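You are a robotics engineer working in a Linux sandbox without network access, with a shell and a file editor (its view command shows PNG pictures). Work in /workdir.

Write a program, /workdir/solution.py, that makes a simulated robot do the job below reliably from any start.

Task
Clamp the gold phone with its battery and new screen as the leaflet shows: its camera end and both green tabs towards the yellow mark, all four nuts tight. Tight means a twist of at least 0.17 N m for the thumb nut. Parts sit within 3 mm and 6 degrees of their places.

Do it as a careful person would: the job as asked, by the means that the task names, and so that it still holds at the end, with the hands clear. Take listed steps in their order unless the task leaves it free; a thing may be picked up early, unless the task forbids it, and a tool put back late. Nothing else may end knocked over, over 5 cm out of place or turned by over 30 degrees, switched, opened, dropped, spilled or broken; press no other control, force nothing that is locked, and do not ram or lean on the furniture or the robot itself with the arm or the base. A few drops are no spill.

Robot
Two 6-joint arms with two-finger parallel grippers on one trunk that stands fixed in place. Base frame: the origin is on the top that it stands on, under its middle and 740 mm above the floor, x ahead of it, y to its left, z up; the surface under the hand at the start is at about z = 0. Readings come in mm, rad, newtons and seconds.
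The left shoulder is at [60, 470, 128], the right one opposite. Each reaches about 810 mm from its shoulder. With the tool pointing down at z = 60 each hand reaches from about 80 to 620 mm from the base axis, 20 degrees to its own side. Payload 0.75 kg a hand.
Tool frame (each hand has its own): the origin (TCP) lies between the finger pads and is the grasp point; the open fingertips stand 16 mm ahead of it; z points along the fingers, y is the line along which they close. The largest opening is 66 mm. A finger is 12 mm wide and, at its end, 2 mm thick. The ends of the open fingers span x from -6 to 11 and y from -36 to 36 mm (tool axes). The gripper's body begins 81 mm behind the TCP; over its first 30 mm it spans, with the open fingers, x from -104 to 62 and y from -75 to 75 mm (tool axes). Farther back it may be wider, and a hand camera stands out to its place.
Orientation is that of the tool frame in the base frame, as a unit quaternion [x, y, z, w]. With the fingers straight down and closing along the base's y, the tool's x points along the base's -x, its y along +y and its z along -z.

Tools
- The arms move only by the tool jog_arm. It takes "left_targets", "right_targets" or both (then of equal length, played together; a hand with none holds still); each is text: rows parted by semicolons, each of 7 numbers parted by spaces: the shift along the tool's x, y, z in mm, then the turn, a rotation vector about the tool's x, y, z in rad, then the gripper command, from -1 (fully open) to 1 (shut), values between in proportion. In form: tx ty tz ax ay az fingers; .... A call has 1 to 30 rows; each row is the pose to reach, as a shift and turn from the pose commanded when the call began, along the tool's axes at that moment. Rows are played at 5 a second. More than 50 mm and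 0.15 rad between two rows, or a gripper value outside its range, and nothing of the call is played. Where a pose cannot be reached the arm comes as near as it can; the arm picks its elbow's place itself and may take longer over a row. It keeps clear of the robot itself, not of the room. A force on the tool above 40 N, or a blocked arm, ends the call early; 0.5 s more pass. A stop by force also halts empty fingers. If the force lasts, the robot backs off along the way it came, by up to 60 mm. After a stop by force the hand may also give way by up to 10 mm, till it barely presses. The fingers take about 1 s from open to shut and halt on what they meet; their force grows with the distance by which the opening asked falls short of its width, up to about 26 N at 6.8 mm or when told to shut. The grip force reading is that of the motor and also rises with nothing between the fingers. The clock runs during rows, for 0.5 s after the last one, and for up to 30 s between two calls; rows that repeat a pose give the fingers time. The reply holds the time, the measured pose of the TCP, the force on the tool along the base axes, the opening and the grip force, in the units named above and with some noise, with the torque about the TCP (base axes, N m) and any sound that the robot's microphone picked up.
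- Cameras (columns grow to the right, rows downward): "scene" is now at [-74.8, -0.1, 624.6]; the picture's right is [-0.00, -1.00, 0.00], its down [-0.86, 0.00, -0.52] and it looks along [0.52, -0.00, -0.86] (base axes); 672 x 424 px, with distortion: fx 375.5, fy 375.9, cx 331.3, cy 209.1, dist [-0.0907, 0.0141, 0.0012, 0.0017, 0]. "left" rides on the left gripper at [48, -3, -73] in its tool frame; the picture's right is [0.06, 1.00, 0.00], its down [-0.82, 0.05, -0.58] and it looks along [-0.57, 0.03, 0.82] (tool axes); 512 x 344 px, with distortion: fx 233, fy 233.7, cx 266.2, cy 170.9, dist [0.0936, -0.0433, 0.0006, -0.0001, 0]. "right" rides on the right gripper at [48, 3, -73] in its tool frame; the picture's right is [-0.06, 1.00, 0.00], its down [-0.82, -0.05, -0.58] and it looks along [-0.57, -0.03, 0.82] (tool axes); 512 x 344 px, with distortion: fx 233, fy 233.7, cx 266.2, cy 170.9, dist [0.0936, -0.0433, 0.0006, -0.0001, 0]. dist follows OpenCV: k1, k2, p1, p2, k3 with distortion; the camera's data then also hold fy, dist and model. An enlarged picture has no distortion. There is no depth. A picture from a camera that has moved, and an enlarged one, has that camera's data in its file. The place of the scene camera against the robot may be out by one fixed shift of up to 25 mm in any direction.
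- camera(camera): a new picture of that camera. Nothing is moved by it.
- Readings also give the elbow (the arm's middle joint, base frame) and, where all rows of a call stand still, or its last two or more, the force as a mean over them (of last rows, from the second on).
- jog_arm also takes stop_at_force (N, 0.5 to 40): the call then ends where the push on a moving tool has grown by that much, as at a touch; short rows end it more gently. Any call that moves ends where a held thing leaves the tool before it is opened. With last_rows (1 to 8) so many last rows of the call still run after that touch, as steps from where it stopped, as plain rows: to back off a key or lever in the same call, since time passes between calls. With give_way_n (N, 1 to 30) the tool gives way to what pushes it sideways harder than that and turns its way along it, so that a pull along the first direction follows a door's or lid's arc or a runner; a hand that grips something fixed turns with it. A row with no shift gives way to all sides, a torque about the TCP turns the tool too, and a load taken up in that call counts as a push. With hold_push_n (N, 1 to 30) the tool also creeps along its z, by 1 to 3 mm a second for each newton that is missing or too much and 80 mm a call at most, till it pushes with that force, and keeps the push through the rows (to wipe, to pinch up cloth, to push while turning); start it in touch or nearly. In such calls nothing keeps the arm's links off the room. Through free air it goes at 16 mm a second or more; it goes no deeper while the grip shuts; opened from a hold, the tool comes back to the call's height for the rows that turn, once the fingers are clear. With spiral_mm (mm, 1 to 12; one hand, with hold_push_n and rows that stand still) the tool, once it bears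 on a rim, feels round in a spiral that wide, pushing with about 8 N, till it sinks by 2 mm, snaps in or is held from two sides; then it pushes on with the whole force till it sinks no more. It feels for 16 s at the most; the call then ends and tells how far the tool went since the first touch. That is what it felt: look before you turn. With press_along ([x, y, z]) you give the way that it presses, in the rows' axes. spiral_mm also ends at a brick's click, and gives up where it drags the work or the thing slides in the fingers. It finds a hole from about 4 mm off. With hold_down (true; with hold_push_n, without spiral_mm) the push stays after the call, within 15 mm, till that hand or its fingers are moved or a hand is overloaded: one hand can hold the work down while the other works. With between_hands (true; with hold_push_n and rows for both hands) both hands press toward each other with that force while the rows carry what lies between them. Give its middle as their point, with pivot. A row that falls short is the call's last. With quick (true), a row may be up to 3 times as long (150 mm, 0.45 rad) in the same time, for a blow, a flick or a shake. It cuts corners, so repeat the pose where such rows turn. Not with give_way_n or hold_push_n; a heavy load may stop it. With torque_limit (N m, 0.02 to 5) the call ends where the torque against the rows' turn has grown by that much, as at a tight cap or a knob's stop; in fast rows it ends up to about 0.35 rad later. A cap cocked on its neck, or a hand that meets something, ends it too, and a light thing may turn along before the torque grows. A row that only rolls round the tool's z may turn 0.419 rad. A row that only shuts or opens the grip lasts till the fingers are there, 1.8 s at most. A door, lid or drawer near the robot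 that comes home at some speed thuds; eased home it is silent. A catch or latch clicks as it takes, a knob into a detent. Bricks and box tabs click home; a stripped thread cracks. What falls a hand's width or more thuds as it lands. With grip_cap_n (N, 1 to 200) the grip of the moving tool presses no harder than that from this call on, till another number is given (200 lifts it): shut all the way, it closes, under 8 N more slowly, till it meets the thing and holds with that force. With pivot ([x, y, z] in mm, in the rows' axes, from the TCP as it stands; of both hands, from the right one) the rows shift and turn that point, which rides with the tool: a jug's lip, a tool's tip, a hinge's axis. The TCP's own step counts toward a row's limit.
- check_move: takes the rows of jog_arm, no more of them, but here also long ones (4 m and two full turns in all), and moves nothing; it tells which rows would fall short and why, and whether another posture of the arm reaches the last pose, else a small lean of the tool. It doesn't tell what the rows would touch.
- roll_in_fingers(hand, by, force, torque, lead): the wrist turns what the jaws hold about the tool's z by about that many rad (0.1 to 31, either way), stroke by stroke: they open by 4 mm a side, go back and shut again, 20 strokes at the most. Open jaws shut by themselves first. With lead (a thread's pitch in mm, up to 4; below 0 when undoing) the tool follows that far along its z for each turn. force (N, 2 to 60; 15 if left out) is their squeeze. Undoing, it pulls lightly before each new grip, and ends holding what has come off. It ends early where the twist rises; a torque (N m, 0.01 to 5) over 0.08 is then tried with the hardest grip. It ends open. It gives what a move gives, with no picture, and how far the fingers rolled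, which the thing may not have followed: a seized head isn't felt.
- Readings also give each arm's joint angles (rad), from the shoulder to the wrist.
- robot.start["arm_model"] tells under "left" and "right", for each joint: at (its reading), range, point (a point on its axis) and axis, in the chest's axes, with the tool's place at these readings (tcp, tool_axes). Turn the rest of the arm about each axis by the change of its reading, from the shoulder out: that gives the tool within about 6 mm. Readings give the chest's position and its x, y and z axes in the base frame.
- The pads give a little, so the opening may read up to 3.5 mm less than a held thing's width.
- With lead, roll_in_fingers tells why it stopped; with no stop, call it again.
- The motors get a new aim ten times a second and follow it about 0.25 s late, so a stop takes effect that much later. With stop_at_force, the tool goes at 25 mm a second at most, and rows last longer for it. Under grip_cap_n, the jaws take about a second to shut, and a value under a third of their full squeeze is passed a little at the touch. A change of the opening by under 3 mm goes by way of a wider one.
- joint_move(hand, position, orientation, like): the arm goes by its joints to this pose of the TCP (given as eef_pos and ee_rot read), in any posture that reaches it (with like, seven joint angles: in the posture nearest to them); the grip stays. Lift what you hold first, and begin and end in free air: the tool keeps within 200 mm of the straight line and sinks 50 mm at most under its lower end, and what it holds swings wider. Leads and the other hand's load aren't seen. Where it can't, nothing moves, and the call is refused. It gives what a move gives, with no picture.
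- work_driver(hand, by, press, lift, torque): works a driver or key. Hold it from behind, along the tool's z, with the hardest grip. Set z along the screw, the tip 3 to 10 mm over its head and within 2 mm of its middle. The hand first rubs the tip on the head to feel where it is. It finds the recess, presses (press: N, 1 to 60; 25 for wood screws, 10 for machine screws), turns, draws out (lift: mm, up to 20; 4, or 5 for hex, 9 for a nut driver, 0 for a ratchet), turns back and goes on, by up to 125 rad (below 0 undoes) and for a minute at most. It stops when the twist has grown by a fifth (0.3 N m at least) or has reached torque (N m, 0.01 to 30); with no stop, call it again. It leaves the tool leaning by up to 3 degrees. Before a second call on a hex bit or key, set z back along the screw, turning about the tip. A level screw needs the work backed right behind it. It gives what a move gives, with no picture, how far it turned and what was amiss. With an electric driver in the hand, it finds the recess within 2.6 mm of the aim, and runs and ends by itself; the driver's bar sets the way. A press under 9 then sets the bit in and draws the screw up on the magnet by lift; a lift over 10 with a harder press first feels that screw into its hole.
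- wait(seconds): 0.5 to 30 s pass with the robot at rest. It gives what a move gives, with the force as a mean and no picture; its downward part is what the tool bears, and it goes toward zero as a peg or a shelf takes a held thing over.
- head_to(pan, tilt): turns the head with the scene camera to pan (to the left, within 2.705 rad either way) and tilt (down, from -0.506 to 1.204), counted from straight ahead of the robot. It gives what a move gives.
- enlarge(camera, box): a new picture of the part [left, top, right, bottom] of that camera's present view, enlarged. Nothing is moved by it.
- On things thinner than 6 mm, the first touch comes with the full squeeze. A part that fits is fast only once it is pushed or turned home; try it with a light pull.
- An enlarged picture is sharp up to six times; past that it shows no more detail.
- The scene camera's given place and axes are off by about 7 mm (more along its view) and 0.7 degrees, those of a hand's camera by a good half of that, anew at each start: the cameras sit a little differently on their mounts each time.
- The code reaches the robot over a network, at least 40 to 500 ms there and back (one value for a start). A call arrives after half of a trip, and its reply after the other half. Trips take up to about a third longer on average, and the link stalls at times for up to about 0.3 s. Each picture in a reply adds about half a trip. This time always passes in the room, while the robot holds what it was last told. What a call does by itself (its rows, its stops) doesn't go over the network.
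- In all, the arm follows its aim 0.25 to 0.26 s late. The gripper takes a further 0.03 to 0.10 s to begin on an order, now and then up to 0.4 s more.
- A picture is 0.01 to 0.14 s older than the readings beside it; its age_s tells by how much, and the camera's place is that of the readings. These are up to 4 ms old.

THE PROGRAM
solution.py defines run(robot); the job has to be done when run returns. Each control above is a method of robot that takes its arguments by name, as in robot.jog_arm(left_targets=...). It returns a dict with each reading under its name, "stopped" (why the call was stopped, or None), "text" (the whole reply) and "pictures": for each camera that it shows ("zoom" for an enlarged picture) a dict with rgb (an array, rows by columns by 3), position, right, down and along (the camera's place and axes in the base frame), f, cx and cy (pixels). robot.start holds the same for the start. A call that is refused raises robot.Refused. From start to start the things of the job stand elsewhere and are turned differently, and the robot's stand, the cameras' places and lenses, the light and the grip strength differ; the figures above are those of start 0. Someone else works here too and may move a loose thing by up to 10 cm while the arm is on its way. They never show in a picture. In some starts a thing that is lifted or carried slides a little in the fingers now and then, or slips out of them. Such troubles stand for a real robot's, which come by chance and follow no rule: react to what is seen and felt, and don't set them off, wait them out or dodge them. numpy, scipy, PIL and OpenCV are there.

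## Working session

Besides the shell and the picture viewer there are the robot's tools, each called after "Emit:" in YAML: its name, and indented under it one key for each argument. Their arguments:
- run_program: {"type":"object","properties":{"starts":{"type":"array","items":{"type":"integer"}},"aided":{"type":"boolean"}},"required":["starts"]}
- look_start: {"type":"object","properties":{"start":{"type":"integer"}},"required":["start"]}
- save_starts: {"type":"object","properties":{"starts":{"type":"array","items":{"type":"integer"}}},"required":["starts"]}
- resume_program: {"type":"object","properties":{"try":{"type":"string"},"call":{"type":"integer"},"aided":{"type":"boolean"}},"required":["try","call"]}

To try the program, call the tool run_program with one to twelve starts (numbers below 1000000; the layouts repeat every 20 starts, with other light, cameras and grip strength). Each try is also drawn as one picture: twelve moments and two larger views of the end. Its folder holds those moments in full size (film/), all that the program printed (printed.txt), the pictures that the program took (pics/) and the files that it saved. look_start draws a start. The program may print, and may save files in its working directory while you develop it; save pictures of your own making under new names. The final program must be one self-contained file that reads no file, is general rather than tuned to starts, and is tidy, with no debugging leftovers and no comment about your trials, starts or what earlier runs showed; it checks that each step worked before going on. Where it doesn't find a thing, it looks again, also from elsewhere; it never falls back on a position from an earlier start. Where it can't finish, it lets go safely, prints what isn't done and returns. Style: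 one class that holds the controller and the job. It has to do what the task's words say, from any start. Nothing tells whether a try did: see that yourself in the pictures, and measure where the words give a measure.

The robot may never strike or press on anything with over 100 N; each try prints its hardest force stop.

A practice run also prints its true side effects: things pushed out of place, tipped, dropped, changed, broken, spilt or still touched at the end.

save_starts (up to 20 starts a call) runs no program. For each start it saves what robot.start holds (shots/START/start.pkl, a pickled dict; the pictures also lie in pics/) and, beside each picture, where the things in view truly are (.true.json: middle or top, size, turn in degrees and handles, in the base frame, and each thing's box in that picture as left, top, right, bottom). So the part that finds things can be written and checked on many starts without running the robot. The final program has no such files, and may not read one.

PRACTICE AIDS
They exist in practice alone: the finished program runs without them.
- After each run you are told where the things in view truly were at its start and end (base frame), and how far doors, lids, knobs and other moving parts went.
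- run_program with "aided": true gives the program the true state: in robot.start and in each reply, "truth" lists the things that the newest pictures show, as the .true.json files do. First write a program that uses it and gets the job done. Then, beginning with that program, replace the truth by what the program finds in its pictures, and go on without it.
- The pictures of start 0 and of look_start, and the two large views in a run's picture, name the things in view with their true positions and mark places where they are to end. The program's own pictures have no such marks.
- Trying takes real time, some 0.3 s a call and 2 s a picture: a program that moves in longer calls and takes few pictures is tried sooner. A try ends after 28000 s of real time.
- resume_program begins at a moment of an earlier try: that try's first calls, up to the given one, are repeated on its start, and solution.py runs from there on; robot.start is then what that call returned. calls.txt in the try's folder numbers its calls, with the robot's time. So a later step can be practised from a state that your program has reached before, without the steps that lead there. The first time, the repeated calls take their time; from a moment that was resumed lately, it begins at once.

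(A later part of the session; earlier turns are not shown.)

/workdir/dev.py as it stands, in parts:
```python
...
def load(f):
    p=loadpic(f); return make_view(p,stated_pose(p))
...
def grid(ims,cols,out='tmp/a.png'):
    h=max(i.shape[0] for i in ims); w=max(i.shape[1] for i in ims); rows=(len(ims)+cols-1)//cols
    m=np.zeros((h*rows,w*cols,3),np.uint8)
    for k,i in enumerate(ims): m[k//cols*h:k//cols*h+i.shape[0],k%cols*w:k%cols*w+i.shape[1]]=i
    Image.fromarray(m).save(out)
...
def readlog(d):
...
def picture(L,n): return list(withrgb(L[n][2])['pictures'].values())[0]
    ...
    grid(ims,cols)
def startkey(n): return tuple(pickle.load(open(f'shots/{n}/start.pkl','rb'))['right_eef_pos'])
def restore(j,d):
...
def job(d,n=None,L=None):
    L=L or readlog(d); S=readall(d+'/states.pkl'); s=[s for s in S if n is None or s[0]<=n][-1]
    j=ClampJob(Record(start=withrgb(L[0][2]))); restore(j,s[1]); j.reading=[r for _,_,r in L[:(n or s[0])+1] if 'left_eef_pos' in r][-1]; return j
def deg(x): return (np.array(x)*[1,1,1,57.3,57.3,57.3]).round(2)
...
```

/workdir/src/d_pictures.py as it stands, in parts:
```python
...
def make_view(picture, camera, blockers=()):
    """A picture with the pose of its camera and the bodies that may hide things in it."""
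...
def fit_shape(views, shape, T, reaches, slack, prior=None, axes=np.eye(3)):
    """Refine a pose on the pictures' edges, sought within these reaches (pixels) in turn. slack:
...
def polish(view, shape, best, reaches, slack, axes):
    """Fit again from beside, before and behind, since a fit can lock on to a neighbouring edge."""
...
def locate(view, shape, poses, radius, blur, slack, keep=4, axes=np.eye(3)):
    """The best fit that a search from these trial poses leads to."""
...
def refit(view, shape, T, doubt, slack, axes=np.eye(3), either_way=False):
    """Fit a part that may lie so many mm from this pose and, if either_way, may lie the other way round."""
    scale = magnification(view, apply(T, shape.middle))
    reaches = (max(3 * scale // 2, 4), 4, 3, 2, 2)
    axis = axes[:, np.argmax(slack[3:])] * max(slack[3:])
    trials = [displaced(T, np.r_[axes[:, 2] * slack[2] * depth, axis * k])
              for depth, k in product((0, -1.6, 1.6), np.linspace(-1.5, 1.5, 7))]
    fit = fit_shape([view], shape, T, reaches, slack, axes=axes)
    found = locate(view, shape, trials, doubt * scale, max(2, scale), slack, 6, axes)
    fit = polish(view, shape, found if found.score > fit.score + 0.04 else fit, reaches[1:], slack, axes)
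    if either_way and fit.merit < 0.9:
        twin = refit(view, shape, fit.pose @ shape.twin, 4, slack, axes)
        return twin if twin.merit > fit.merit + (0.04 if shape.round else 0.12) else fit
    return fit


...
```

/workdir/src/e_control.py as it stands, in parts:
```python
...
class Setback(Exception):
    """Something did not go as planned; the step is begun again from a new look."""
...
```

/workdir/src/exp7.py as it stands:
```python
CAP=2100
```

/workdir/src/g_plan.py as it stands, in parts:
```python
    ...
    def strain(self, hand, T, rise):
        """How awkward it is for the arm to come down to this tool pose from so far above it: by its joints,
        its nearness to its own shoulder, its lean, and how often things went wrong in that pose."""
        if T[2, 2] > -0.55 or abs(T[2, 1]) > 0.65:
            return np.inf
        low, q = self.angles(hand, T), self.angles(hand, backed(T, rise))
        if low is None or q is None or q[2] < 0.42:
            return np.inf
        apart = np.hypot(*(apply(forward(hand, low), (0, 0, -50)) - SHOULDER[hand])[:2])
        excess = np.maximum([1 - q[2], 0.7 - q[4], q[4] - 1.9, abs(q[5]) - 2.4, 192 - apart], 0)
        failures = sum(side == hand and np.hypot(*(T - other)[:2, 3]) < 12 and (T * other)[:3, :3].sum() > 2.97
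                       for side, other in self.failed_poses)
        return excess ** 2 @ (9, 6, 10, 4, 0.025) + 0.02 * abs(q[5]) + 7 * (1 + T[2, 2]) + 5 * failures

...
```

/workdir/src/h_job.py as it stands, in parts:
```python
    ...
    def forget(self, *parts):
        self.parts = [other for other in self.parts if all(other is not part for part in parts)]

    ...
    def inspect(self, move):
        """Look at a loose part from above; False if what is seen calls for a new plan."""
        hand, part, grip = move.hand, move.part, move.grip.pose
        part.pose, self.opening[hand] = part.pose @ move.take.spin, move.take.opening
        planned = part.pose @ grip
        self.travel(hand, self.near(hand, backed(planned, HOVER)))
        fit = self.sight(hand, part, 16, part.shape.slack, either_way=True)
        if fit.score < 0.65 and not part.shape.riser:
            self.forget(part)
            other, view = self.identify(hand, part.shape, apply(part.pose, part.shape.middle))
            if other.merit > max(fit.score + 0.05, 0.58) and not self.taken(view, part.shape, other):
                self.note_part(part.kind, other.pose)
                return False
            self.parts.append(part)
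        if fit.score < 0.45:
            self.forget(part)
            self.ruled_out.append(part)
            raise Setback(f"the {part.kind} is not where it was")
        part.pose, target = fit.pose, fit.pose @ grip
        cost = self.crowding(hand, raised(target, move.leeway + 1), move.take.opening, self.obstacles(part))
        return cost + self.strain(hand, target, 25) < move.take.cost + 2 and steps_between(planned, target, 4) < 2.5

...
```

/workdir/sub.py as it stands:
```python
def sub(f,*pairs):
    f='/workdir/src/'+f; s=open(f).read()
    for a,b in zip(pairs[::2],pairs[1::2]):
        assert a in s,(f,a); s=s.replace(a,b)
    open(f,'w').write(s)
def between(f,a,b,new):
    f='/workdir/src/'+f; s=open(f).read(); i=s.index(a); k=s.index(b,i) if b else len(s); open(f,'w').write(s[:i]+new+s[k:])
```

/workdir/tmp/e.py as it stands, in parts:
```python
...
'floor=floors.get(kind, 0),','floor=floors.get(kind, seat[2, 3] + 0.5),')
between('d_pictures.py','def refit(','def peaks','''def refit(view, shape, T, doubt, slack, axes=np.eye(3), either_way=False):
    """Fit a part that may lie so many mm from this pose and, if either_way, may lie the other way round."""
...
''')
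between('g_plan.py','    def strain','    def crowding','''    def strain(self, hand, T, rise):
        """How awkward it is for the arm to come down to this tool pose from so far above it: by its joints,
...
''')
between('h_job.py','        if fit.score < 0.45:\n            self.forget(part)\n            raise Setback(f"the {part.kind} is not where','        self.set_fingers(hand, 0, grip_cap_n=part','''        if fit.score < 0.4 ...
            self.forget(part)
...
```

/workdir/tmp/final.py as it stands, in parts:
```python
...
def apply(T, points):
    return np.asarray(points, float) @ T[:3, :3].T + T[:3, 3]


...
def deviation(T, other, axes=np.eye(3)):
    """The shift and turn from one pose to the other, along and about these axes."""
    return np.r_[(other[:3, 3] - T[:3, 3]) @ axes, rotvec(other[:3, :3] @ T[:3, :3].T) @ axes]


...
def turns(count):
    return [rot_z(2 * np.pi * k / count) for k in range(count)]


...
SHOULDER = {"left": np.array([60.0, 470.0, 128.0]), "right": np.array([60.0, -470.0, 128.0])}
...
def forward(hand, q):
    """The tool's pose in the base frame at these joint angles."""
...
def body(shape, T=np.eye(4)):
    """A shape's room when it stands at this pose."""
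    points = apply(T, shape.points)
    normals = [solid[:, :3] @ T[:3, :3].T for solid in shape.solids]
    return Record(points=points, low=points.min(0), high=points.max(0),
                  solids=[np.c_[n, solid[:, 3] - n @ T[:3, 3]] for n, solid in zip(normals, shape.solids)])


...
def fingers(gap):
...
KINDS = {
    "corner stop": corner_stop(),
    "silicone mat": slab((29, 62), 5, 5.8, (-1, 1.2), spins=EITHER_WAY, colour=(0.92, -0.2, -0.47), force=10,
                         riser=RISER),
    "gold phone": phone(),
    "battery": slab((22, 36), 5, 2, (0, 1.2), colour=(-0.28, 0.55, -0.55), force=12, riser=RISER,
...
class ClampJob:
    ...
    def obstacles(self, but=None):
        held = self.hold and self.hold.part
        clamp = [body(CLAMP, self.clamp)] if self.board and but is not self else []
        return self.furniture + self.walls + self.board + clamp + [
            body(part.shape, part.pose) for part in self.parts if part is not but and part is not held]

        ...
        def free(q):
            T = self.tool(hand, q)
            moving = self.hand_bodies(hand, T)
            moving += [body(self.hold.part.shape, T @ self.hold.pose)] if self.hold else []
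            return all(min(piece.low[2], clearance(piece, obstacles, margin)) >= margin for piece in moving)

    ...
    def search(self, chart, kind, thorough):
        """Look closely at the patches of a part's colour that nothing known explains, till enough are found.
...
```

```bash
cd /workdir && cat > tmp/stat1.py <<'E'
import glob,re,collections,sys,numpy as np
S=collections.defaultdict(list)
for d in glob.glob('runs/026_*')+glob.glob('runs/029_*'):
    p=None
    for l in open(d+'/dev.txt'):
        if 'PLAN' in l: p=l
        m=re.search(r'\[(\d+) .*sight ([a-z ]+) score (\S+)',l)
        if m and p: S[m[2]].append((float(m[3]),d[-2:],m[1])); p=None
for k,v in S.items():
    v.sort(); print(k,len(v),'median',v[len(v)//2][0],[f'{a}@{b}/{c}' for a,b,c in v if a<0.7])
E
python3 tmp/stat1.py; sed -n 1,215p src/e_control.py
```

```text
corner stop 142 median 0.84 ['0.0@59/163', '0.01@87/64', '0.01@95/137', '0.02@55/81', '0.15@45/63', '0.66@92/149', '0.69@58/157']
silicone mat 38 median 0.96 ['0.47@48/386', '0.49@48/209', '0.55@48/388', '0.59@48/264']
gold phone 27 median 0.82 ['0.61@46/239', '0.66@46/225', '0.67@91/202']
battery 25 median 0.96 []
new screen 23 median 0.93 []
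foam pad 23 median 0.94 []
pressure plate 23 median 0.89 ['0.69@92/334']
cross bar 83 median 0.87 ['0.08@50/317', '0.48@93/333', '0.55@93/361', '0.55@93/373', '0.56@93/379', '0.57@93/376']
buffer ring 103 median 0.94 ['0.1@85/391', '0.54@58/485', '0.57@58/445']
thumb nut 104 median 0.87 ['0.68@44/697']
# ---------------------------------------------------------------- the job

CELL, HOVER = 3.0, 45.0
STROKE, NUT_WIDTH, NUT_OPENING = 5.5, 24.0, 40.0
ENOUGH_TWIST, AMPLE_TWIST = 0.32, 0.36  # as read, with about 0.1 N m of the wrist's friction
SEATED_SLACK = (1.5, 1.5, 2, 0.04, 0.04, 0.04)
HEAD_AIMS = ((0, 0.95), (0.35, 0.9), (-0.35, 0.9))
LEANS = [np.array([x, y, 0]) * sign * DEG for x, y in ((9, 0), (0, 12), (0, 28), (22, 0), (0, 45), (16, 25), (16, -25))
         for sign in (1, -1)]
SEEK = [np.zeros(3)] * 3 + [turn @ (1.3, 0, 0) for turn in turns(4)] + [np.zeros(3)] * 3


class Setback(Exception):
    """Something did not go as planned; the step is begun again from a new look."""


def pace(length):
    """The share of a way, this many full steps long, done at each row; it eases in and out."""
    rows = np.arange(int(np.ceil(length + 1.5)) if length > 0.05 else 1)
    speeds = np.minimum(1, np.minimum(rows + 0.6, rows[::-1] + 0.4) / 1.6)
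    return np.cumsum(speeds) / speeds.sum()


def trimmed(T, shift):
    """The tool pose with its fingertips shifted; sideways by the wrist alone, which has the least play."""
    x, y, z = shift @ T[:3, :3]
    wrist = pose((0, 0, z - HAND_LENGTH), rot(np.array([-y, x, 0]) / (HAND_LENGTH + TIP)))
    return T @ wrist @ pose((0, 0, HAND_LENGTH))


def shortfall(T, floor):
    """How far a tool pose must be raised to keep the fingertips above this height."""
    return max(floor - apply(T, [(-2, 0, TIP), (8, 0, TIP)])[:, 2].min(), 0.0)


def steps_between(T, other, step):
    change = deviation(T, other)
    return max(np.linalg.norm(change[:3]) / step, np.linalg.norm(change[3:]) / 0.125)


class ClampJob:
    def __init__(self, robot):
        self.robot, self.reading = robot, robot.start
        self.origin = np.eye(4)
        self.offsets = {hand: np.zeros(6) for hand in HANDS}
        self.mount = dict(CAMERA_MOUNT)
        self.command = {hand: self.joints(hand) for hand in HANDS}
        self.trim = np.zeros(3)
        self.opening = {hand: MAX_GAP for hand in HANDS}
        self.parked = set()
        self.stand = self.clamp = np.eye(4)  # the clamp's pose as the head sees it, and as the working hand does
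        self.scene = self.table = self.hold = self.aim = None
        self.sightings, self.furniture, self.board, self.walls = [], [], [], []
        self.parts, self.ruled_out, self.failed_poses = [], [], []

    # ------------------------------------------------------------ moving an arm

    def call(self, name, **arguments):
        reply = getattr(self.robot, name)(**arguments)
        if "left_eef_pos" in reply:
            self.reading = reply
        return reply

    def joints(self, hand):
        """The joint readings, refined by the finer reading of the tool's pose."""
        q = np.array(self.reading[f"{hand}_joint angles"], float)[[0, 1, 3, 4, 5, 6]]
        read = pose(self.reading[f"{hand}_eef_pos"], Rotation.from_quat(self.reading[f"{hand}_ee_rot"]).as_matrix())
        T, weight = forward(hand, q), np.repeat([10, 1500], 3)
        slopes = np.array([deviation(T, forward(hand, q + nudge * 1e-5)) * weight for nudge in np.eye(6)]) / 1e-5
        return q + np.linalg.solve(slopes @ slopes.T + 1e6 * np.eye(6), slopes @ (deviation(T, read) * weight))

    def tool(self, hand, q=None):
        """Where the tool truly is, now or at these joint readings."""
        return self.origin @ forward(hand, (self.joints(hand) if q is None else q) + self.offsets[hand])

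    def angles(self, hand, T):
        """The joint readings that put the tool at this pose; None if the arm can't take it."""
        q = solve_joints(hand, inverse(self.origin) @ T)
        if q is not None and (JOINT_LOW < q).all() and (q < JOINT_HIGH).all():
            return q - self.offsets[hand]
        return None

    def near(self, hand, T, reach=604.0):
        return self.origin @ within_reach(hand, inverse(self.origin) @ T, reach)

    def send(self, hand, commands, **options):
        """Play joint commands as rows; if the robot stops early, tell why."""
        rows, before = [], self.command[hand]
        for q in commands:
            count = int(steps_between(forward(hand, before), forward(hand, q), 41) / 1.17) + 1
            rows += list(np.linspace(before, q, count + 1)[1:])
            before = q
        self.parked.discard(hand)
        for first in range(0, len(rows), 30):
            start, batch = inverse(forward(hand, self.command[hand])), rows[first:first + 30]
            grip = 1 - 2 * self.opening[hand] / MAX_GAP
            text = ";".join(" ".join(f"{value:.6f}" for value in (*untwist(start @ forward(hand, q)), grip))
                            for q in batch)
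            self.command[hand] = batch[-1]
            stopped = self.call("jog_arm", **{f"{hand}_targets": text}, **options)["stopped"]
            if stopped:
                self.stay(hand)
                return stopped
        return None

    def stay(self, hand):
        """Command the arm to where it is, which after a stop is the only way to know its command."""
        q = self.joints(hand)
        self.joint_move(hand, q - sag_and_play(q)[0])

    def lead(self, hand, path, rest=True):
        """Lead the joints along a path of readings, commanding each ahead by its sag and play."""
        if any(q is None for q in path):
            raise Setback("a pose is out of reach")
        before, way, commands = self.joints(hand), np.zeros(6), []
        for q in path:
            moves = abs(q - before) > np.where(way == 0, (2.5e-3, 1e-3, 1e-3, 3e-4, 3e-4, 3e-3), 3e-4)
            way, before = np.where(moves, np.sign(q - before), way), np.where(moves, q, before)
            sag, play = sag_and_play(before)
            commands.append(before - sag + way * play)
        pause = 1 if before[2] > 0.75 else 6  # a nearly straight arm is slow to arrive
        stopped = self.send(hand, commands + (commands[-1:] * pause + [before - sag]) * rest)
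        if stopped:
            raise Setback(stopped)

    def straight(self, hand, start, target, step=36):
        change = deviation(start, target)
        return [self.angles(hand, self.near(hand, displaced(start, change * share)))
                for share in pace(steps_between(start, target, step))]

    def glide(self, hand, *targets, step=36, rest=True):
        """Move the tool in straight lines through the targets, by at most step mm a row."""
        poses = [self.tool(hand)] + [trimmed(target, self.trim) for target in targets]
        path = [q for start, end in zip(poses, poses[1:]) for q in self.straight(hand, start, end, step)]
        self.lead(hand, path, rest)

    def sway_down(self, hand, target, *radii):
        """Sink to the target with the fingertips circling, once at each radius, so that a held part finds its way."""
        rows = [(height, radii[0]) for height in np.arange(self.miss(hand, target)[2], 0, -1.2)]
        rows += [(0, radius) for radius in radii for _ in range(6)] + [(0, 0)]
        poses = [trimmed(raised(target, height), self.trim + rot_z(row)[:, 0] * radius)
                 for row, (height, radius) in enumerate(rows)]
        self.lead(hand, [self.angles(hand, self.near(hand, T)) for T in poses])

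    def miss(self, hand, target):
        """How far the fingertips lie from where the target has them."""
        return apply(self.tool(hand), PAD) - apply(target, PAD)

    def settle(self, hand, target, sideways, upright, tries=6):
        """Come down onto the target again and again, aiming better, until within these distances of it."""
        for attempt in range(tries):
            self.glide(hand, *[backed(target, 4)] * (attempt > 0), target, step=4)
            miss, patience = self.miss(hand, target), 1 + attempt / tries
            if np.hypot(*miss[:2]) < sideways * patience and abs(miss[2]) < upright * patience:
                return True
            self.trim = np.clip(self.trim - miss * (0.8 if attempt < 2 else 0.5), -6, 6)
        return False

    def set_fingers(self, hand, opening, **options):
        self.opening[hand] = min(opening, MAX_GAP)
        self.send(hand, [self.command[hand]] * 2, **options)

    def roll(self, hand, angle, **options):
        """Set the fingers, then turn the last joint alone, clockwise; if the robot stops early, tell why."""
        grip = 1 - 2 * self.opening[hand] / MAX_GAP
        rows = [f"0 0 0 0 0 {angle * share:.5f} {grip:.5f}" for share in (0, *pace(abs(angle) / 0.41))]
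        self.command[hand] = self.command[hand] + SIDE[hand] * angle * np.eye(6)[5]
        return self.call("jog_arm", **{f"{hand}_targets": ";".join(rows)}, **options)["stopped"]

    def joint_move(self, hand, q):
        T = forward(hand, q)
        self.call("joint_move", hand=hand, position=T[:3, 3].tolist(), like=np.insert(q, 2, 0).tolist(),
                  orientation=Rotation.from_matrix(T[:3, :3]).as_quat().tolist())
        self.command[hand] = q

    def hand_bodies(self, hand, T, opening=None):
        gap = self.reading[f"{hand}_finger_gap"] if opening is None else opening
        return [body(fingers(round(gap)), T), body(PALM, T)]

    def obstacles(self, but=None):
        held = self.hold and self.hold.part
        clamp = [body(CLAMP, self.clamp)] if self.board and but is not self else []
        return self.furniture + self.walls + self.board + clamp + [
            body(part.shape, part.pose) for part in self.parts if part is not but and part is not held]

    def route(self, hand, target, margin):
        """A path to the target that rises, swings over what is in the way and comes down again."""
        start, obstacles = self.tool(hand), self.obstacles()

        def free(q):
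            T = self.tool(hand, q)
            moving = self.hand_bodies(hand, T)
            moving += [body(self.hold.part.shape, T @ self.hold.pose)] if self.hold else []
            return all(min(piece.low[2], clearance(piece, obstacles, margin)) >= margin for piece in moving)

        def highest(T, top):
            poses = [self.near(hand, raised(T, height), 603) for height in np.linspace(top - T[2, 3], 0, 5)]
            return next((high for high in poses if self.angles(hand, high) is not None), T)

        for rise, pull in product((0, 20, 45, 75, 110, 160), (0, 0.3, 0.6)):
            over = [highest(T, max(start[2, 3], target[2, 3]) + rise) for T in (start, target)]
            ends = [self.angles(hand, T) for T in over]
            if any(q is None for q in ends):
                continue
            bend = pull * np.array([0, -1, 1, 0, 0, 0])
            curve = [ends[0] + (ends[1] - ends[0]) * t + bend * 4 * t * (1 - t) for t in np.linspace(0, 1, 25)]
            poses = [forward(hand, q) for q in curve]
            done = np.cumsum([0] + [steps_between(a, b, 36) + 1e-6 for a, b in zip(poses, poses[1:])])
            swing_over = [np.array([np.interp(share * done[-1], done, joint) for joint in np.transpose(curve)])
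                          for share in pace(done[-1])]
            path = self.straight(hand, start, over[0]) + swing_over + self.straight(hand, over[1], target)
            if all(q is not None for q in path) and all(free(q) for q in curve):
                return path
        return None
```

```bash
cd /workdir && python3 - <<'E'
from sub import sub
sub('h_job.py',
"""        if fit.score < 0.45:
            self.forget(part)
            self.ruled_out.append(part)
            raise Setback(f"the {part.kind} is not where it was")
""",
"""        if fit.score < (0.45 if part.kind in self.sought_anew else 0.65):
            self.forget(part)
            self.sought_anew.add(part.kind)
            self.ruled_out += [part] if fit.score < 0.45 else []
            raise Setback(f"the {part.kind} is not where it was")
""")
sub('e_control.py',"        self.parked = set()\n","        self.parked, self.sought_anew = set(), set()\n")
E
./sum.sh 29 92 464 550 | cut -c1-140; sed -n 215,250p src/e_control.py
```

```text
464 sight buffer ring score 0.84 n 44 [-0.4 -0.9 0.7 -1.1 0.4 -0.]
464 PLAN 14 buffer ring right cost 2.79 at [578. -240. 1.] tilt 0 lean 30 30 seat
466 sight buffer ring score 0.89 n 53 [-0.9 -1.1 1.4 -0.3 -0.5 -0.]
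470 settle True 3 miss [-1.06 -0.72 0.88] trim [0.69 1.41 -0.53]
471 fingers 0 gap 17.0 force 19.6
473 sight buffer ring score 0.74 n 32 [0.1 0.1 -0.3 0.1 -1.8 -0.1]
475 sight buffer ring score 0.79 n 34 [0.4 0. -0.6 -0.2 1.9 0.1]
476 clamp [0.3 -0.1 0.1 -0. -0. -0.]
480 settle False 4 miss [0.65 -0.43 5.4] trim [0.41 0.32 1.58]
482 sight buffer ring score 0.71 n 31 [0. 0. -0.1 -0.1 -0.4 0.]
482 off [-1.09 -0.47 16.09] 16.18 F [1.9, 1.9, -0.6]
483 sway miss [-0.11 0.74 2.25]
484 sight buffer ring score 0.86 n 14 [-3.7 -0.1 5.6 -0.1 0.7 0.]
484 off [3.03 5.84 -1.61] -1.58 F [5.6, 7.2, 0.4]
484 sink False
486 clamp [0. 0.1 0.1 0. -0. -0.1]
490 settle False 4 miss [-0.42 -2.32 -0.48] trim [0.79 1.71 2.49]
492 wiggle [1.81 1.91 3.86]
493 sight buffer ring score 0.85 n 36 [2.8 0.2 -5. -0.1 -6.9 0.]
493 off [-1.15 -2.85 19.8] 21.1 F [2.2, 3.7, -0.3]
493 sink False
495 clamp [0.7 0.1 0.2 0. -0. -0.1]
495 SETBACK in insert the buffer ring has turned too far in the fingers
496 fingers 0 gap 16.8 force 19.4
498 sight buffer ring score 0.82 n 34 [0.1 -0. -0.1 -0.1 -0.3 0.1]
501 fingers 28 gap 27.9 force 0.1
506 SURVEY 20
506 PLAN 14 buffer ring right cost 2.94 at [241. -388. 1.] tilt 0 lean 30 30 seat
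508 sight buffer ring score 0.89 n 53 [-2.3 0.6 0.1 -0.4 -0.2 0.]
515 settle False 6 miss [0. -5.19 5.32] trim [6. 6. -6.]
515 SETBACK in pick the hand does not get to the buffer ring
519 SURVEY 20
519 PLAN 14 buffer ring right cost 2.92 at [238. -387. 1.] tilt 1 lean 30 30 seat
521 sight buffer ring score 0.92 n 54 [-3.6 -6.4 0.2 -0.1 0.1 -5.7]
528 settle False 6 miss [-3.5 -11.68 7.39] trim [6. 6. -6.]
528 SETBACK in pick the hand does not get to the buffer ring
532 SURVEY 20
532 PLAN 14 buffer ring right cost 2.93 at [235. -394. 1.] tilt 1 lean 31 30 seat
534 sight buffer ring score 0.94 n 55 [-4. -4.1 0.2 0.1 -0.1 5.7]
536 settle True 1 miss [0.64 0.83 0.] trim [0. 0. 0.]
537 fingers 0 gap 16.2 force 19.0
539 sight buffer ring score 0.73 n 28 [0.1 0. 0.2 0.2 -0.8 -0.1]
541 sight buffer ring score 0.8 n 31 [0.4 0. -0.4 0.1 0.8 -0.1]
542 clamp [0.5 -0.1 0. -0.1 -0. -0.]
543 settle True 1 miss [-0.19 0.43 -0.31] trim [0. 0. 0.]
545 sight buffer ring score 0.8 n 31 [0.1 0. -0.2 0.1 0. -0.1]
545 off [-0.65 -0.65 15.5] 15.58 F [-0.5, -1.8, -1.5]
546 sway miss [-0.62 0.57 2.22]
547 sight buffer ring score 0.76 n 26 [0.2 -0. -0.2 0.1 0. -0.]
547 off [-0.99 0.19 1.31] 1.34 F [3.7, 6.6, 2.0]
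547 sink True
548 fingers 24 gap 24.1 force 0.0
550 sight buffer ring score 0.89 n 48 [-0.4 0.7 0.7 -0.6 0.1 -0.]
550 PLAN 15 buffer ring right cost 2.47 at [577. -240. 3.] tilt 1 lean 15 15 seat
92 

    def travel(self, hand, target, margin=14):
        other = HANDS[hand == "left"]
        if other not in self.parked:
            self.park(other)
        path, self.trim, self.aim = self.route(hand, target, margin), np.zeros(3), (hand, target)
        if path is None:
            raise Setback("there is no free way")
        self.lead(hand, path)

    def park(self, hand):
        """Move a hand aside, out of the scene camera's and the other hand's way."""
        q = solve_joints(hand, pose(SHOULDER[hand] + (270, 0, 130), pointing_down()))
        path = self.route(hand, self.tool(hand, q), 25) if self.board else None
        if path is not None:
            self.lead(hand, path)
        self.joint_move(hand, q)
        self.parked.add(hand)

    def park_both(self):
        for hand in sorted(set(HANDS) - self.parked, key=lambda hand: self.tool(hand)[2, 3]):
            self.park(hand)

    # ------------------------------------------------------------ looking

    def look(self, camera, points=None, but=None):
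        """A new picture, enlarged round the points if some are given."""
        blockers = self.obstacles(but)
        if camera == "scene":
            place = self.scene.camera
        else:
            place = self.tool(camera) @ self.mount[camera]
            blockers += self.hand_bodies(camera, self.tool(camera))[:1]
            if self.hold and self.hold.part is not but:
                blockers.append(body(self.hold.part.shape, self.tool(camera) @ self.hold.pose))
        if points is not None:
```

```bash
cd /workdir && python3 - <<'E'
from dev import *
L=readlog('runs/029_start92')
ims=[]
for n in (482,484,493,508,521,534):
    im=cv2.resize(picture(L,n)['rgb'],(448,300)); cv2.putText(im,str(n),(4,20),0,.7,(255,255,0),2); ims.append(im)
grid(ims,3)
for n in list(range(507,516))+list(range(533,538)):
    r=L[n][2]
    if L[n][0]=='jog_arm': print(n,np.round(r['right_eef_pos']),np.round(r['right_joint angles'],2),r['right_wrist_force'],r['text'][r['text'].find('\n'):][:0], [x for x in r['text'].split('\n') if 'near' in x or 'short' in x or 'itself' in x])
E
```

```text
507 [ 245. -376.   71.] [ 1.03 -0.43  0.    2.67 -0.73  0.96  1.87] [-2.3, -1.2, -0.2]  []
509 [ 241. -373.   30.] [ 1.05 -0.26  0.    2.74 -0.85  0.81  2.08] [-3.1, -0.1, 10.8]  []
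510 [ 241. -373.   30.] [ 1.05 -0.26  0.    2.74 -0.85  0.81  2.08] [-3.0, 1.9, 14.2]  ["right hand out of reach, approached as far as the arm can: row 2 (row 2: the arm would meet the robot's body; short by 5.0 mm and 0.017 rad)"]
511 [ 240. -373.   29.] [ 1.05 -0.26  0.    2.74 -0.84  0.81  2.06] [0.9, 3.8, 2.3]  ["right hand out of reach, approached as far as the arm can: row 4 (row 4: the arm would meet the robot's body; short by 4.0 mm and 0.0 rad)"]
512 [ 239. -378.   29.] [ 1.04 -0.27  0.    2.75 -0.84  0.82  2.05] [-1.3, 1.3, 2.8]  ["right hand out of reach, approached as far as the arm can: row 6 (row 6: the arm would meet the robot's body; short by 5.0 mm and 0.0 rad)"]
513 [ 240. -378.   29.] [ 1.04 -0.26  0.    2.75 -0.85  0.82  2.06] [-3.9, 0.0, 8.7]  ["right hand out of reach, approached as far as the arm can: row 7 (row 7: the arm would meet the robot's body; short by 4.0 mm and 0.0 rad)"]
514 [ 241. -379.   29.] [ 1.03 -0.27  0.    2.75 -0.86  0.81  2.06] [-0.1, -2.2, 6.7]  []
515 [ 242. -378.   30.] [ 1.02 -0.28  0.    2.75 -0.85  0.8   2.06] [0.0, 4.5, 3.0]  ["right hand out of reach, approached as far as the arm can: row 9 (row 9: the arm would meet the robot's body; short by 3.0 mm and 0.0 rad)"]
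533 [ 244. -381.   71.] [ 0.97 -0.21  0.    2.5  -0.58  1.18  2.31] [-1.6, 0.1, 0.1]  []
535 [ 240. -385.   28.] [ 0.99 -0.12  0.    2.61 -0.67  0.98  2.38] [0.5, -0.1, 2.1]  []
536 [ 240. -384.   24.] [ 0.99 -0.11  0.    2.61 -0.68  0.96  2.39] [1.9, -0.3, 0.0]  []
537 [ 240. -384.   24.] [ 0.99 -0.11  0.    2.61 -0.68  0.96  2.39] [3.3, 1.6, 0.1]  []
```

View /workdir/tmp/a.png

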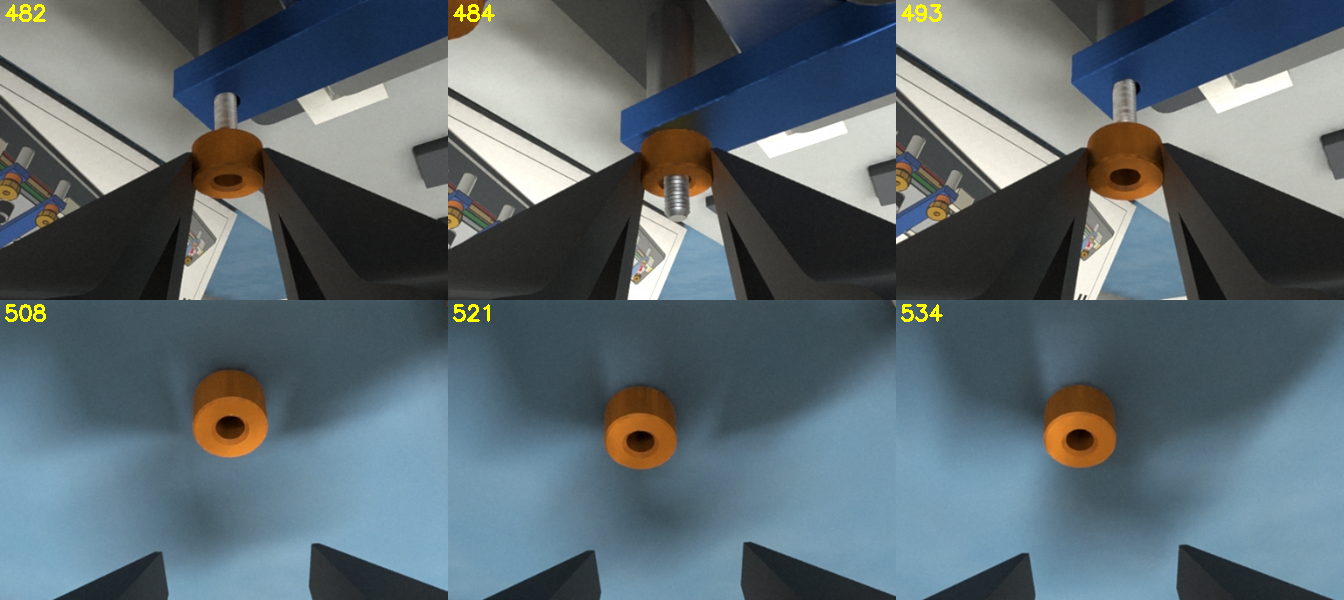

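```bash
cd /workdir && cat > tmp/stat2.py <<'E'
from dev import *
rows=[]
for d in sorted(glob.glob('runs/02[5-9]_*')):
    try: L=readlog(d)
    except Exception as e: continue
    for n,(name,k,r) in enumerate(L):
        if name!='jog_arm' or 'text' not in r: continue
        h='left' if 'left_targets' in k else 'right'
        q=np.array(r[h+'_joint angles'])[[0,1,3,4,5,6]]; T=forward(h,q)
        hit="meet the robot's body" in r['text']
        ap=[np.hypot(*(apply(T,(0,0,-b))-SHOULDER[h])[:2]) for b in (0,50,100,150)]
        if hit or q[2]>2.55 or ap[1]<200: rows.append((hit,d[5:],n,q[2],q[4],T[2,3],*ap))
seen=set()
for hit in (1,0):
  for r in sorted([r for r in rows if r[0]==hit],key=lambda r:r[3] if hit else -r[3]):
    key=(hit,r[1],round(r[3],1))
    if key in seen or (not hit and len(seen)>34): continue
    seen.add(key); print(int(r[0]),r[1],r[2],np.round(r[3:5],2),np.round(r[5:]).astype(int))
E
python3 -m tmp.stat2
```

```text
1 029_start92 523 [2.64 0.94] [ 29 203 196 192 192]
1 029_start92 527 [2.66 0.95] [ 31 197 189 185 186]
1 029_start92 515 [2.75 0.8 ] [ 30 204 188 175 166]
0 029_start92 514 [2.75 0.81] [ 29 203 187 175 166]
0 029_start92 509 [2.74 0.81] [ 29 206 191 178 170]
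0 026_start52 464 [2.72 0.63] [ 21 203 192 181 172]
0 025_start36 665 [2.71 0.52] [ 18 213 202 190 178]
0 029_start93 372 [2.7  0.84] [ 62 213 195 180 167]
0 026_start46 647 [2.64 0.54] [ 20 235 223 211 200]
0 026_start52 461 [2.64 0.84] [ 64 204 193 182 172]
0 029_start86 605 [2.64 0.56] [ 21 233 222 211 200]
0 029_start92 522 [2.64 0.94] [ 30 203 196 192 192]
0 029_start88 337 [2.63 0.71] [ 17 200 198 195 193]
0 026_start58 491 [2.63 0.78] [ 21 190 190 189 189]
0 025_start36 661 [2.63 0.78] [ 62 209 199 188 177]
0 028_start81 502 [2.63 0.7 ] [ 25 241 227 215 205]
0 025_start38 194 [2.62 0.81] [ 30 191 189 188 186]
0 026_start50 393 [2.62 0.75] [ 18 196 195 194 193]
0 029_start89 682 [2.62 0.84] [ 20 189 189 190 192]
0 029_start90 378 [2.62 0.76] [ 18 195 194 194 193]
0 026_start59 696 [2.62 0.6 ] [ 17 232 223 214 205]
0 028_start72 187 [2.62 0.79] [ 23 193 193 192 192]
0 028_start78 230 [2.62 0.81] [ 32 193 192 190 189]
0 025_start17 179 [2.62 0.82] [ 30 190 190 189 189]
0 028_start77 183 [2.62 0.82] [ 30 191 190 190 189]
0 026_start44 602 [2.61 0.83] [ 19 192 192 193 195]
0 026_start57 192 [2.61 0.83] [ 31 192 191 191 191]
0 025_start4 568 [2.61 0.84] [ 18 192 193 194 197]
0 026_start49 432 [2.6  0.63] [ 22 227 220 212 205]
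0 028_start83 191 [2.59 0.82] [ 32 199 199 198 197]
0 028_start80 581 [2.58 0.53] [ 19 253 241 229 218]
0 025_start23 335 [2.58 0.82] [ 32 200 200 199 198]
0 025_start22 175 [2.58 0.83] [ 30 198 199 199 199]
0 028_start82 174 [2.58 0.83] [ 30 200 200 200 201]
0 027_start62 182 [2.57 0.84] [ 31 200 200 200 201]
```

```bash
cd /workdir && sed -i 's/for b in (0,50,100,150)\]/for b in (50,100)]+[np.hypot(*(apply(T,p)-SHOULDER[h])[:2]) for p in ((60,0,-85),(-100,0,-100))]+[min(np.hypot(*(apply(T,(0,s*75,-95))-SHOULDER[h])[:2]) for s in (1,-1))]/; s/len(seen)>34/len(seen)>16/' tmp/stat2.py && python3 -m tmp.stat2
```

```text
1 029_start92 523 [2.64 0.94] [ 29 196 192 193 216 118]
1 029_start92 527 [2.66 0.95] [ 31 189 185 186 211 111]
1 029_start92 515 [2.75 0.8 ] [ 30 188 175 160 227 116]
0 029_start92 514 [2.75 0.81] [ 29 187 175 159 227 115]
0 029_start92 509 [2.74 0.81] [ 29 191 178 164 228 117]
0 026_start52 464 [2.72 0.63] [ 21 192 181 143 263 148]
0 025_start36 665 [2.71 0.52] [ 18 202 190 142 282 176]
0 029_start93 372 [2.7  0.84] [ 62 195 180 156 243 131]
0 026_start46 647 [2.64 0.54] [ 20 223 211 178 288 170]
0 026_start52 461 [2.64 0.84] [ 64 193 182 144 264 148]
0 029_start86 605 [2.64 0.56] [ 21 222 211 177 289 170]
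0 029_start92 522 [2.64 0.94] [ 30 196 192 193 216 118]
0 029_start88 337 [2.63 0.71] [ 17 198 195 154 280 159]
0 026_start58 491 [2.63 0.78] [ 21 190 189 158 265 140]
0 025_start36 661 [2.63 0.78] [ 62 199 188 138 281 178]
0 028_start81 502 [2.63 0.7 ] [ 25 227 215 197 269 155]
0 025_start38 194 [2.62 0.81] [ 30 189 188 172 247 124]
```

```bash
cd /workdir && python3 - <<'E'
from sub import sub
sub('g_plan.py',
"""        apart = np.hypot(*(apply(forward(hand, low), (0, 0, -50)) - SHOULDER[hand])[:2])
        excess = np.maximum([1 - q[2], 0.7 - q[4], q[4] - 1.9, abs(q[5]) - 2.4, 192 - apart], 0)
""",
"""        palm = apply(forward(hand, low), [(0, 0, -50), (0, 75, -95), (0, -75, -95)])
        cramped = (192, 124, 124) - np.linalg.norm((palm - SHOULDER[hand])[:, :2], axis=1)
        excess = np.maximum([1 - q[2], 0.7 - q[4], q[4] - 1.9, abs(q[5]) - 2.4, *cramped], 0)
""",
"(9, 6, 10, 4, 0.025)","(9, 6, 10, 4, 0.025, 0.04, 0.04)")
sub('d_pictures.py',
"""    fit = fit_shape([view], shape, T, reaches, slack, axes=axes)
    found = locate(view, shape, trials, doubt * scale, max(2, scale), slack, 6, axes)
    fit = polish(view, shape, found if found.score > fit.score + 0.04 else fit, reaches[1:], slack, axes)
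""",
"""    close = fit_shape([view], shape, T, reaches, slack, axes=axes)
    found = locate(view, shape, trials, doubt * scale, max(2, scale), slack, 6, axes)
    fit = polish(view, shape, found if found.score > close.score + 0.04 else close, reaches[1:], slack, axes)
    fit = fit if fit.count > 0.8 * close.count else close
""")
E
./build.sh src/exp7.py; cat > tmp/t12.py <<'E'
from dev import *
d='runs/029_start92'; L=readlog(d); F=[]; f=open(d+'/fits.pkl','rb')
try:
    while 1: F.append(pickle.load(f))
except EOFError: pass
x=[x for x in F if x[0]==484][0]; j=job(d,484,L); j.parts=[p for p in j.parts if p.step]
v=make_view(picture(L,484),x[4],j.obstacles()+[body(fingers(17),x[5])])
g=refit(v,KINDS[x[1]],x[2],8,(2,.7,2,.02,.15,.02),axes=x[5][:3,:3]); print(g.score,g.count,deg(deviation(x[2],g.pose)))
E
python3 -m tmp.t12; ./sum.sh 29 92 140 228 | grep "PLAN\|SETB\|STOP\|ident" | cut -c1-120; for s in 88 89; do ./sum.sh 29 $s 225 262 | grep -B5 -A3 SETB | cut -c1-120; done
```

```text
0.7223894602052743 28.1731889480057 [-0.16 -0.14  0.02 -0.43  0.36 -0.  ]
145 PLAN 3 corner stop right cost 26.31 at [220. -352. 13.] tilt 90 lean 0 90 [123. -52. 13.]
149 PLAN 3 corner stop right cost 8.65 at [213. -379. 14.] tilt 91 lean 31 60 [133. -42. 4.]
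164 PLAN 3 corner stop left cost 0.03 at [130. -40. 1.] tilt 0 lean 0 0 seat
170 PLAN 3 corner stop right cost 24.41 at [141. -48. 29.] tilt 179 lean 44 135 [137. -28. 20.]
187 PLAN 3 corner stop right cost 9.39 at [137. -28. 13.] tilt 90 lean 30 60 [133. -42. 4.]
204 PLAN 3 corner stop left cost 0.03 at [130. -40. 1.] tilt 0 lean 0 0 seat
210 PLAN 3 corner stop left cost 0.03 at [137. -48. 1.] tilt 1 lean 1 0 seat
228 PLAN 4 silicone mat left cost 0.09 at [284. 411. 17.] tilt 0 lean 0 0 seat
233 sight gold phone score 0.85 n 160 [-0. 0. -0. -0.1 0.6 0.]
233 off [-0.55 -0.37 2.37] 2.49 F [-2.6, 5.1, 0.4]
233 sink True
234 fingers 64 gap 64.2 force 0.1
236 sight gold phone score 0.89 n 166 [-0.3 -0.2 2.7 -0.2 0.3 -0.]
236 SETBACK in seat the gold phone does not sit as it should
241 sight gold phone score 0.79 n 186 [-0.4 -0.3 -0.2 0.7 -0.6 0.1]
241 SURVEY 20
241 PLAN 6 battery left cost 0.5 at [379. 201. 16.] tilt 1 lean 14 15 seat
252 sight battery score 0.89 n 80 [0.1 -0.1 -0.2 -0.1 1. 0.1]
252 off [0.74 0.09 4.57] 5.2 F [3.6, -4.0, 0.4]
252 sink True
253 fingers 50 gap 50.6 force 0.1
255 sight battery score 0.85 n 70 [1. 1.2 2.3 -1.1 0.2 -0.1]
255 SETBACK in seat the battery does not sit as it should
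260 sight battery score 0.93 n 72 [-0.6 -1.8 -2. 1.1 -0.7 0.]
260 SURVEY 20
260 PLAN 7 new screen left cost 0.04 at [470. 251. 17.] tilt 0 lean 0 0 seat
```

```bash
cd /workdir && for s in 84 85 86 87 88 89 90 91 92 93 94 95; do python3 - $s <<'E'
import sys,re,numpy as np
s=sys.argv[1]; free={'left':[],'right':[]}; turns=[]; cur=[]
for l in open(f'runs/029_start{s}/dev.txt'):
    m=re.search(r'STROKE (\w+) (\S+) tq (\S+) gap \S+ ?(.*)',l)
    if m and 'stop' not in m[4]: free[m[1]].append(-float(m[3]))
    m=re.search(r'turn (\w+) (\S+) tq (\S+)',l)
    if m: cur.append(f"{-float(m[3]):.2f}"[1:] if float(m[3])<=0 else '-'); h=m[1][0]
    if 'TIGHT' in l and 'run' not in l and cur: turns.append(h+' '.join(cur[-5:])); cur=[]
print(s,{k[0]:(round(float(np.mean(v)),2),max(v)) for k,v in free.items() if v},' | '.join(turns))
E
done; grep -h "sound" runs/029_*/dev.txt | cut -c1-200 | head
```

```text
84 {'l': (0.11, 0.16)} l- .13 .07 .20 .44 | l.07 .17 .06 .21 .38 | l.40 | l.38
85 {'l': (0.09, 0.22)} l.51 | l.15 .13 .11 .31 .45 | l.53 | l.55
86 {'l': (0.1, 0.13)} l.37 | l.37 | l.37 | l.11 .20 .26 .35 .40
87 {'l': (0.11, 0.25)} l.42 | l.48 | l.14 .18 .35 .38 | l.37
88 {'l': (0.1, 0.19), 'r': (0.1, 0.25)} r.27 .26 .03 .35 .36 | l.39
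89 {'l': (0.1, 0.17)} l.02 .04 .21 .35 .50 | l.53 | l.37 | l.14 .09 .17 .34 .47
90 {'l': (0.1, 0.22)} l.03 .05 .22 .34 .45 | l.45 | l.41 | l.15 .09 .04 .16 .38
91 {'l': (0.11, 0.14)} l.32 .29 .29 .30 .47 | l.35 .36 | l.07 .05 .12 .26 .39 | l.34 .34 .30 .17 .43
92 {'l': (0.11, 0.15)} l.35 .39 | l.10 .12 .22 .40 | l- .04 .12 .22 .49 | l.51
93 {'l': (0.09, 0.13)} l.42 | l.06 .10 .22 .33 .37 | l.42 | l.07 .09 .14 .30 .42
94 {'l': (0.09, 0.12), 'r': (0.1, 0.12)} r.41 | l.05 .09 .18 .17 .36 | r.11 .08 .19 .32 .41 | l.49
95 {'l': (0.08, 0.13)} l.48 | l.44 | l.04 .19 .28 .34 .38 | l.38
```

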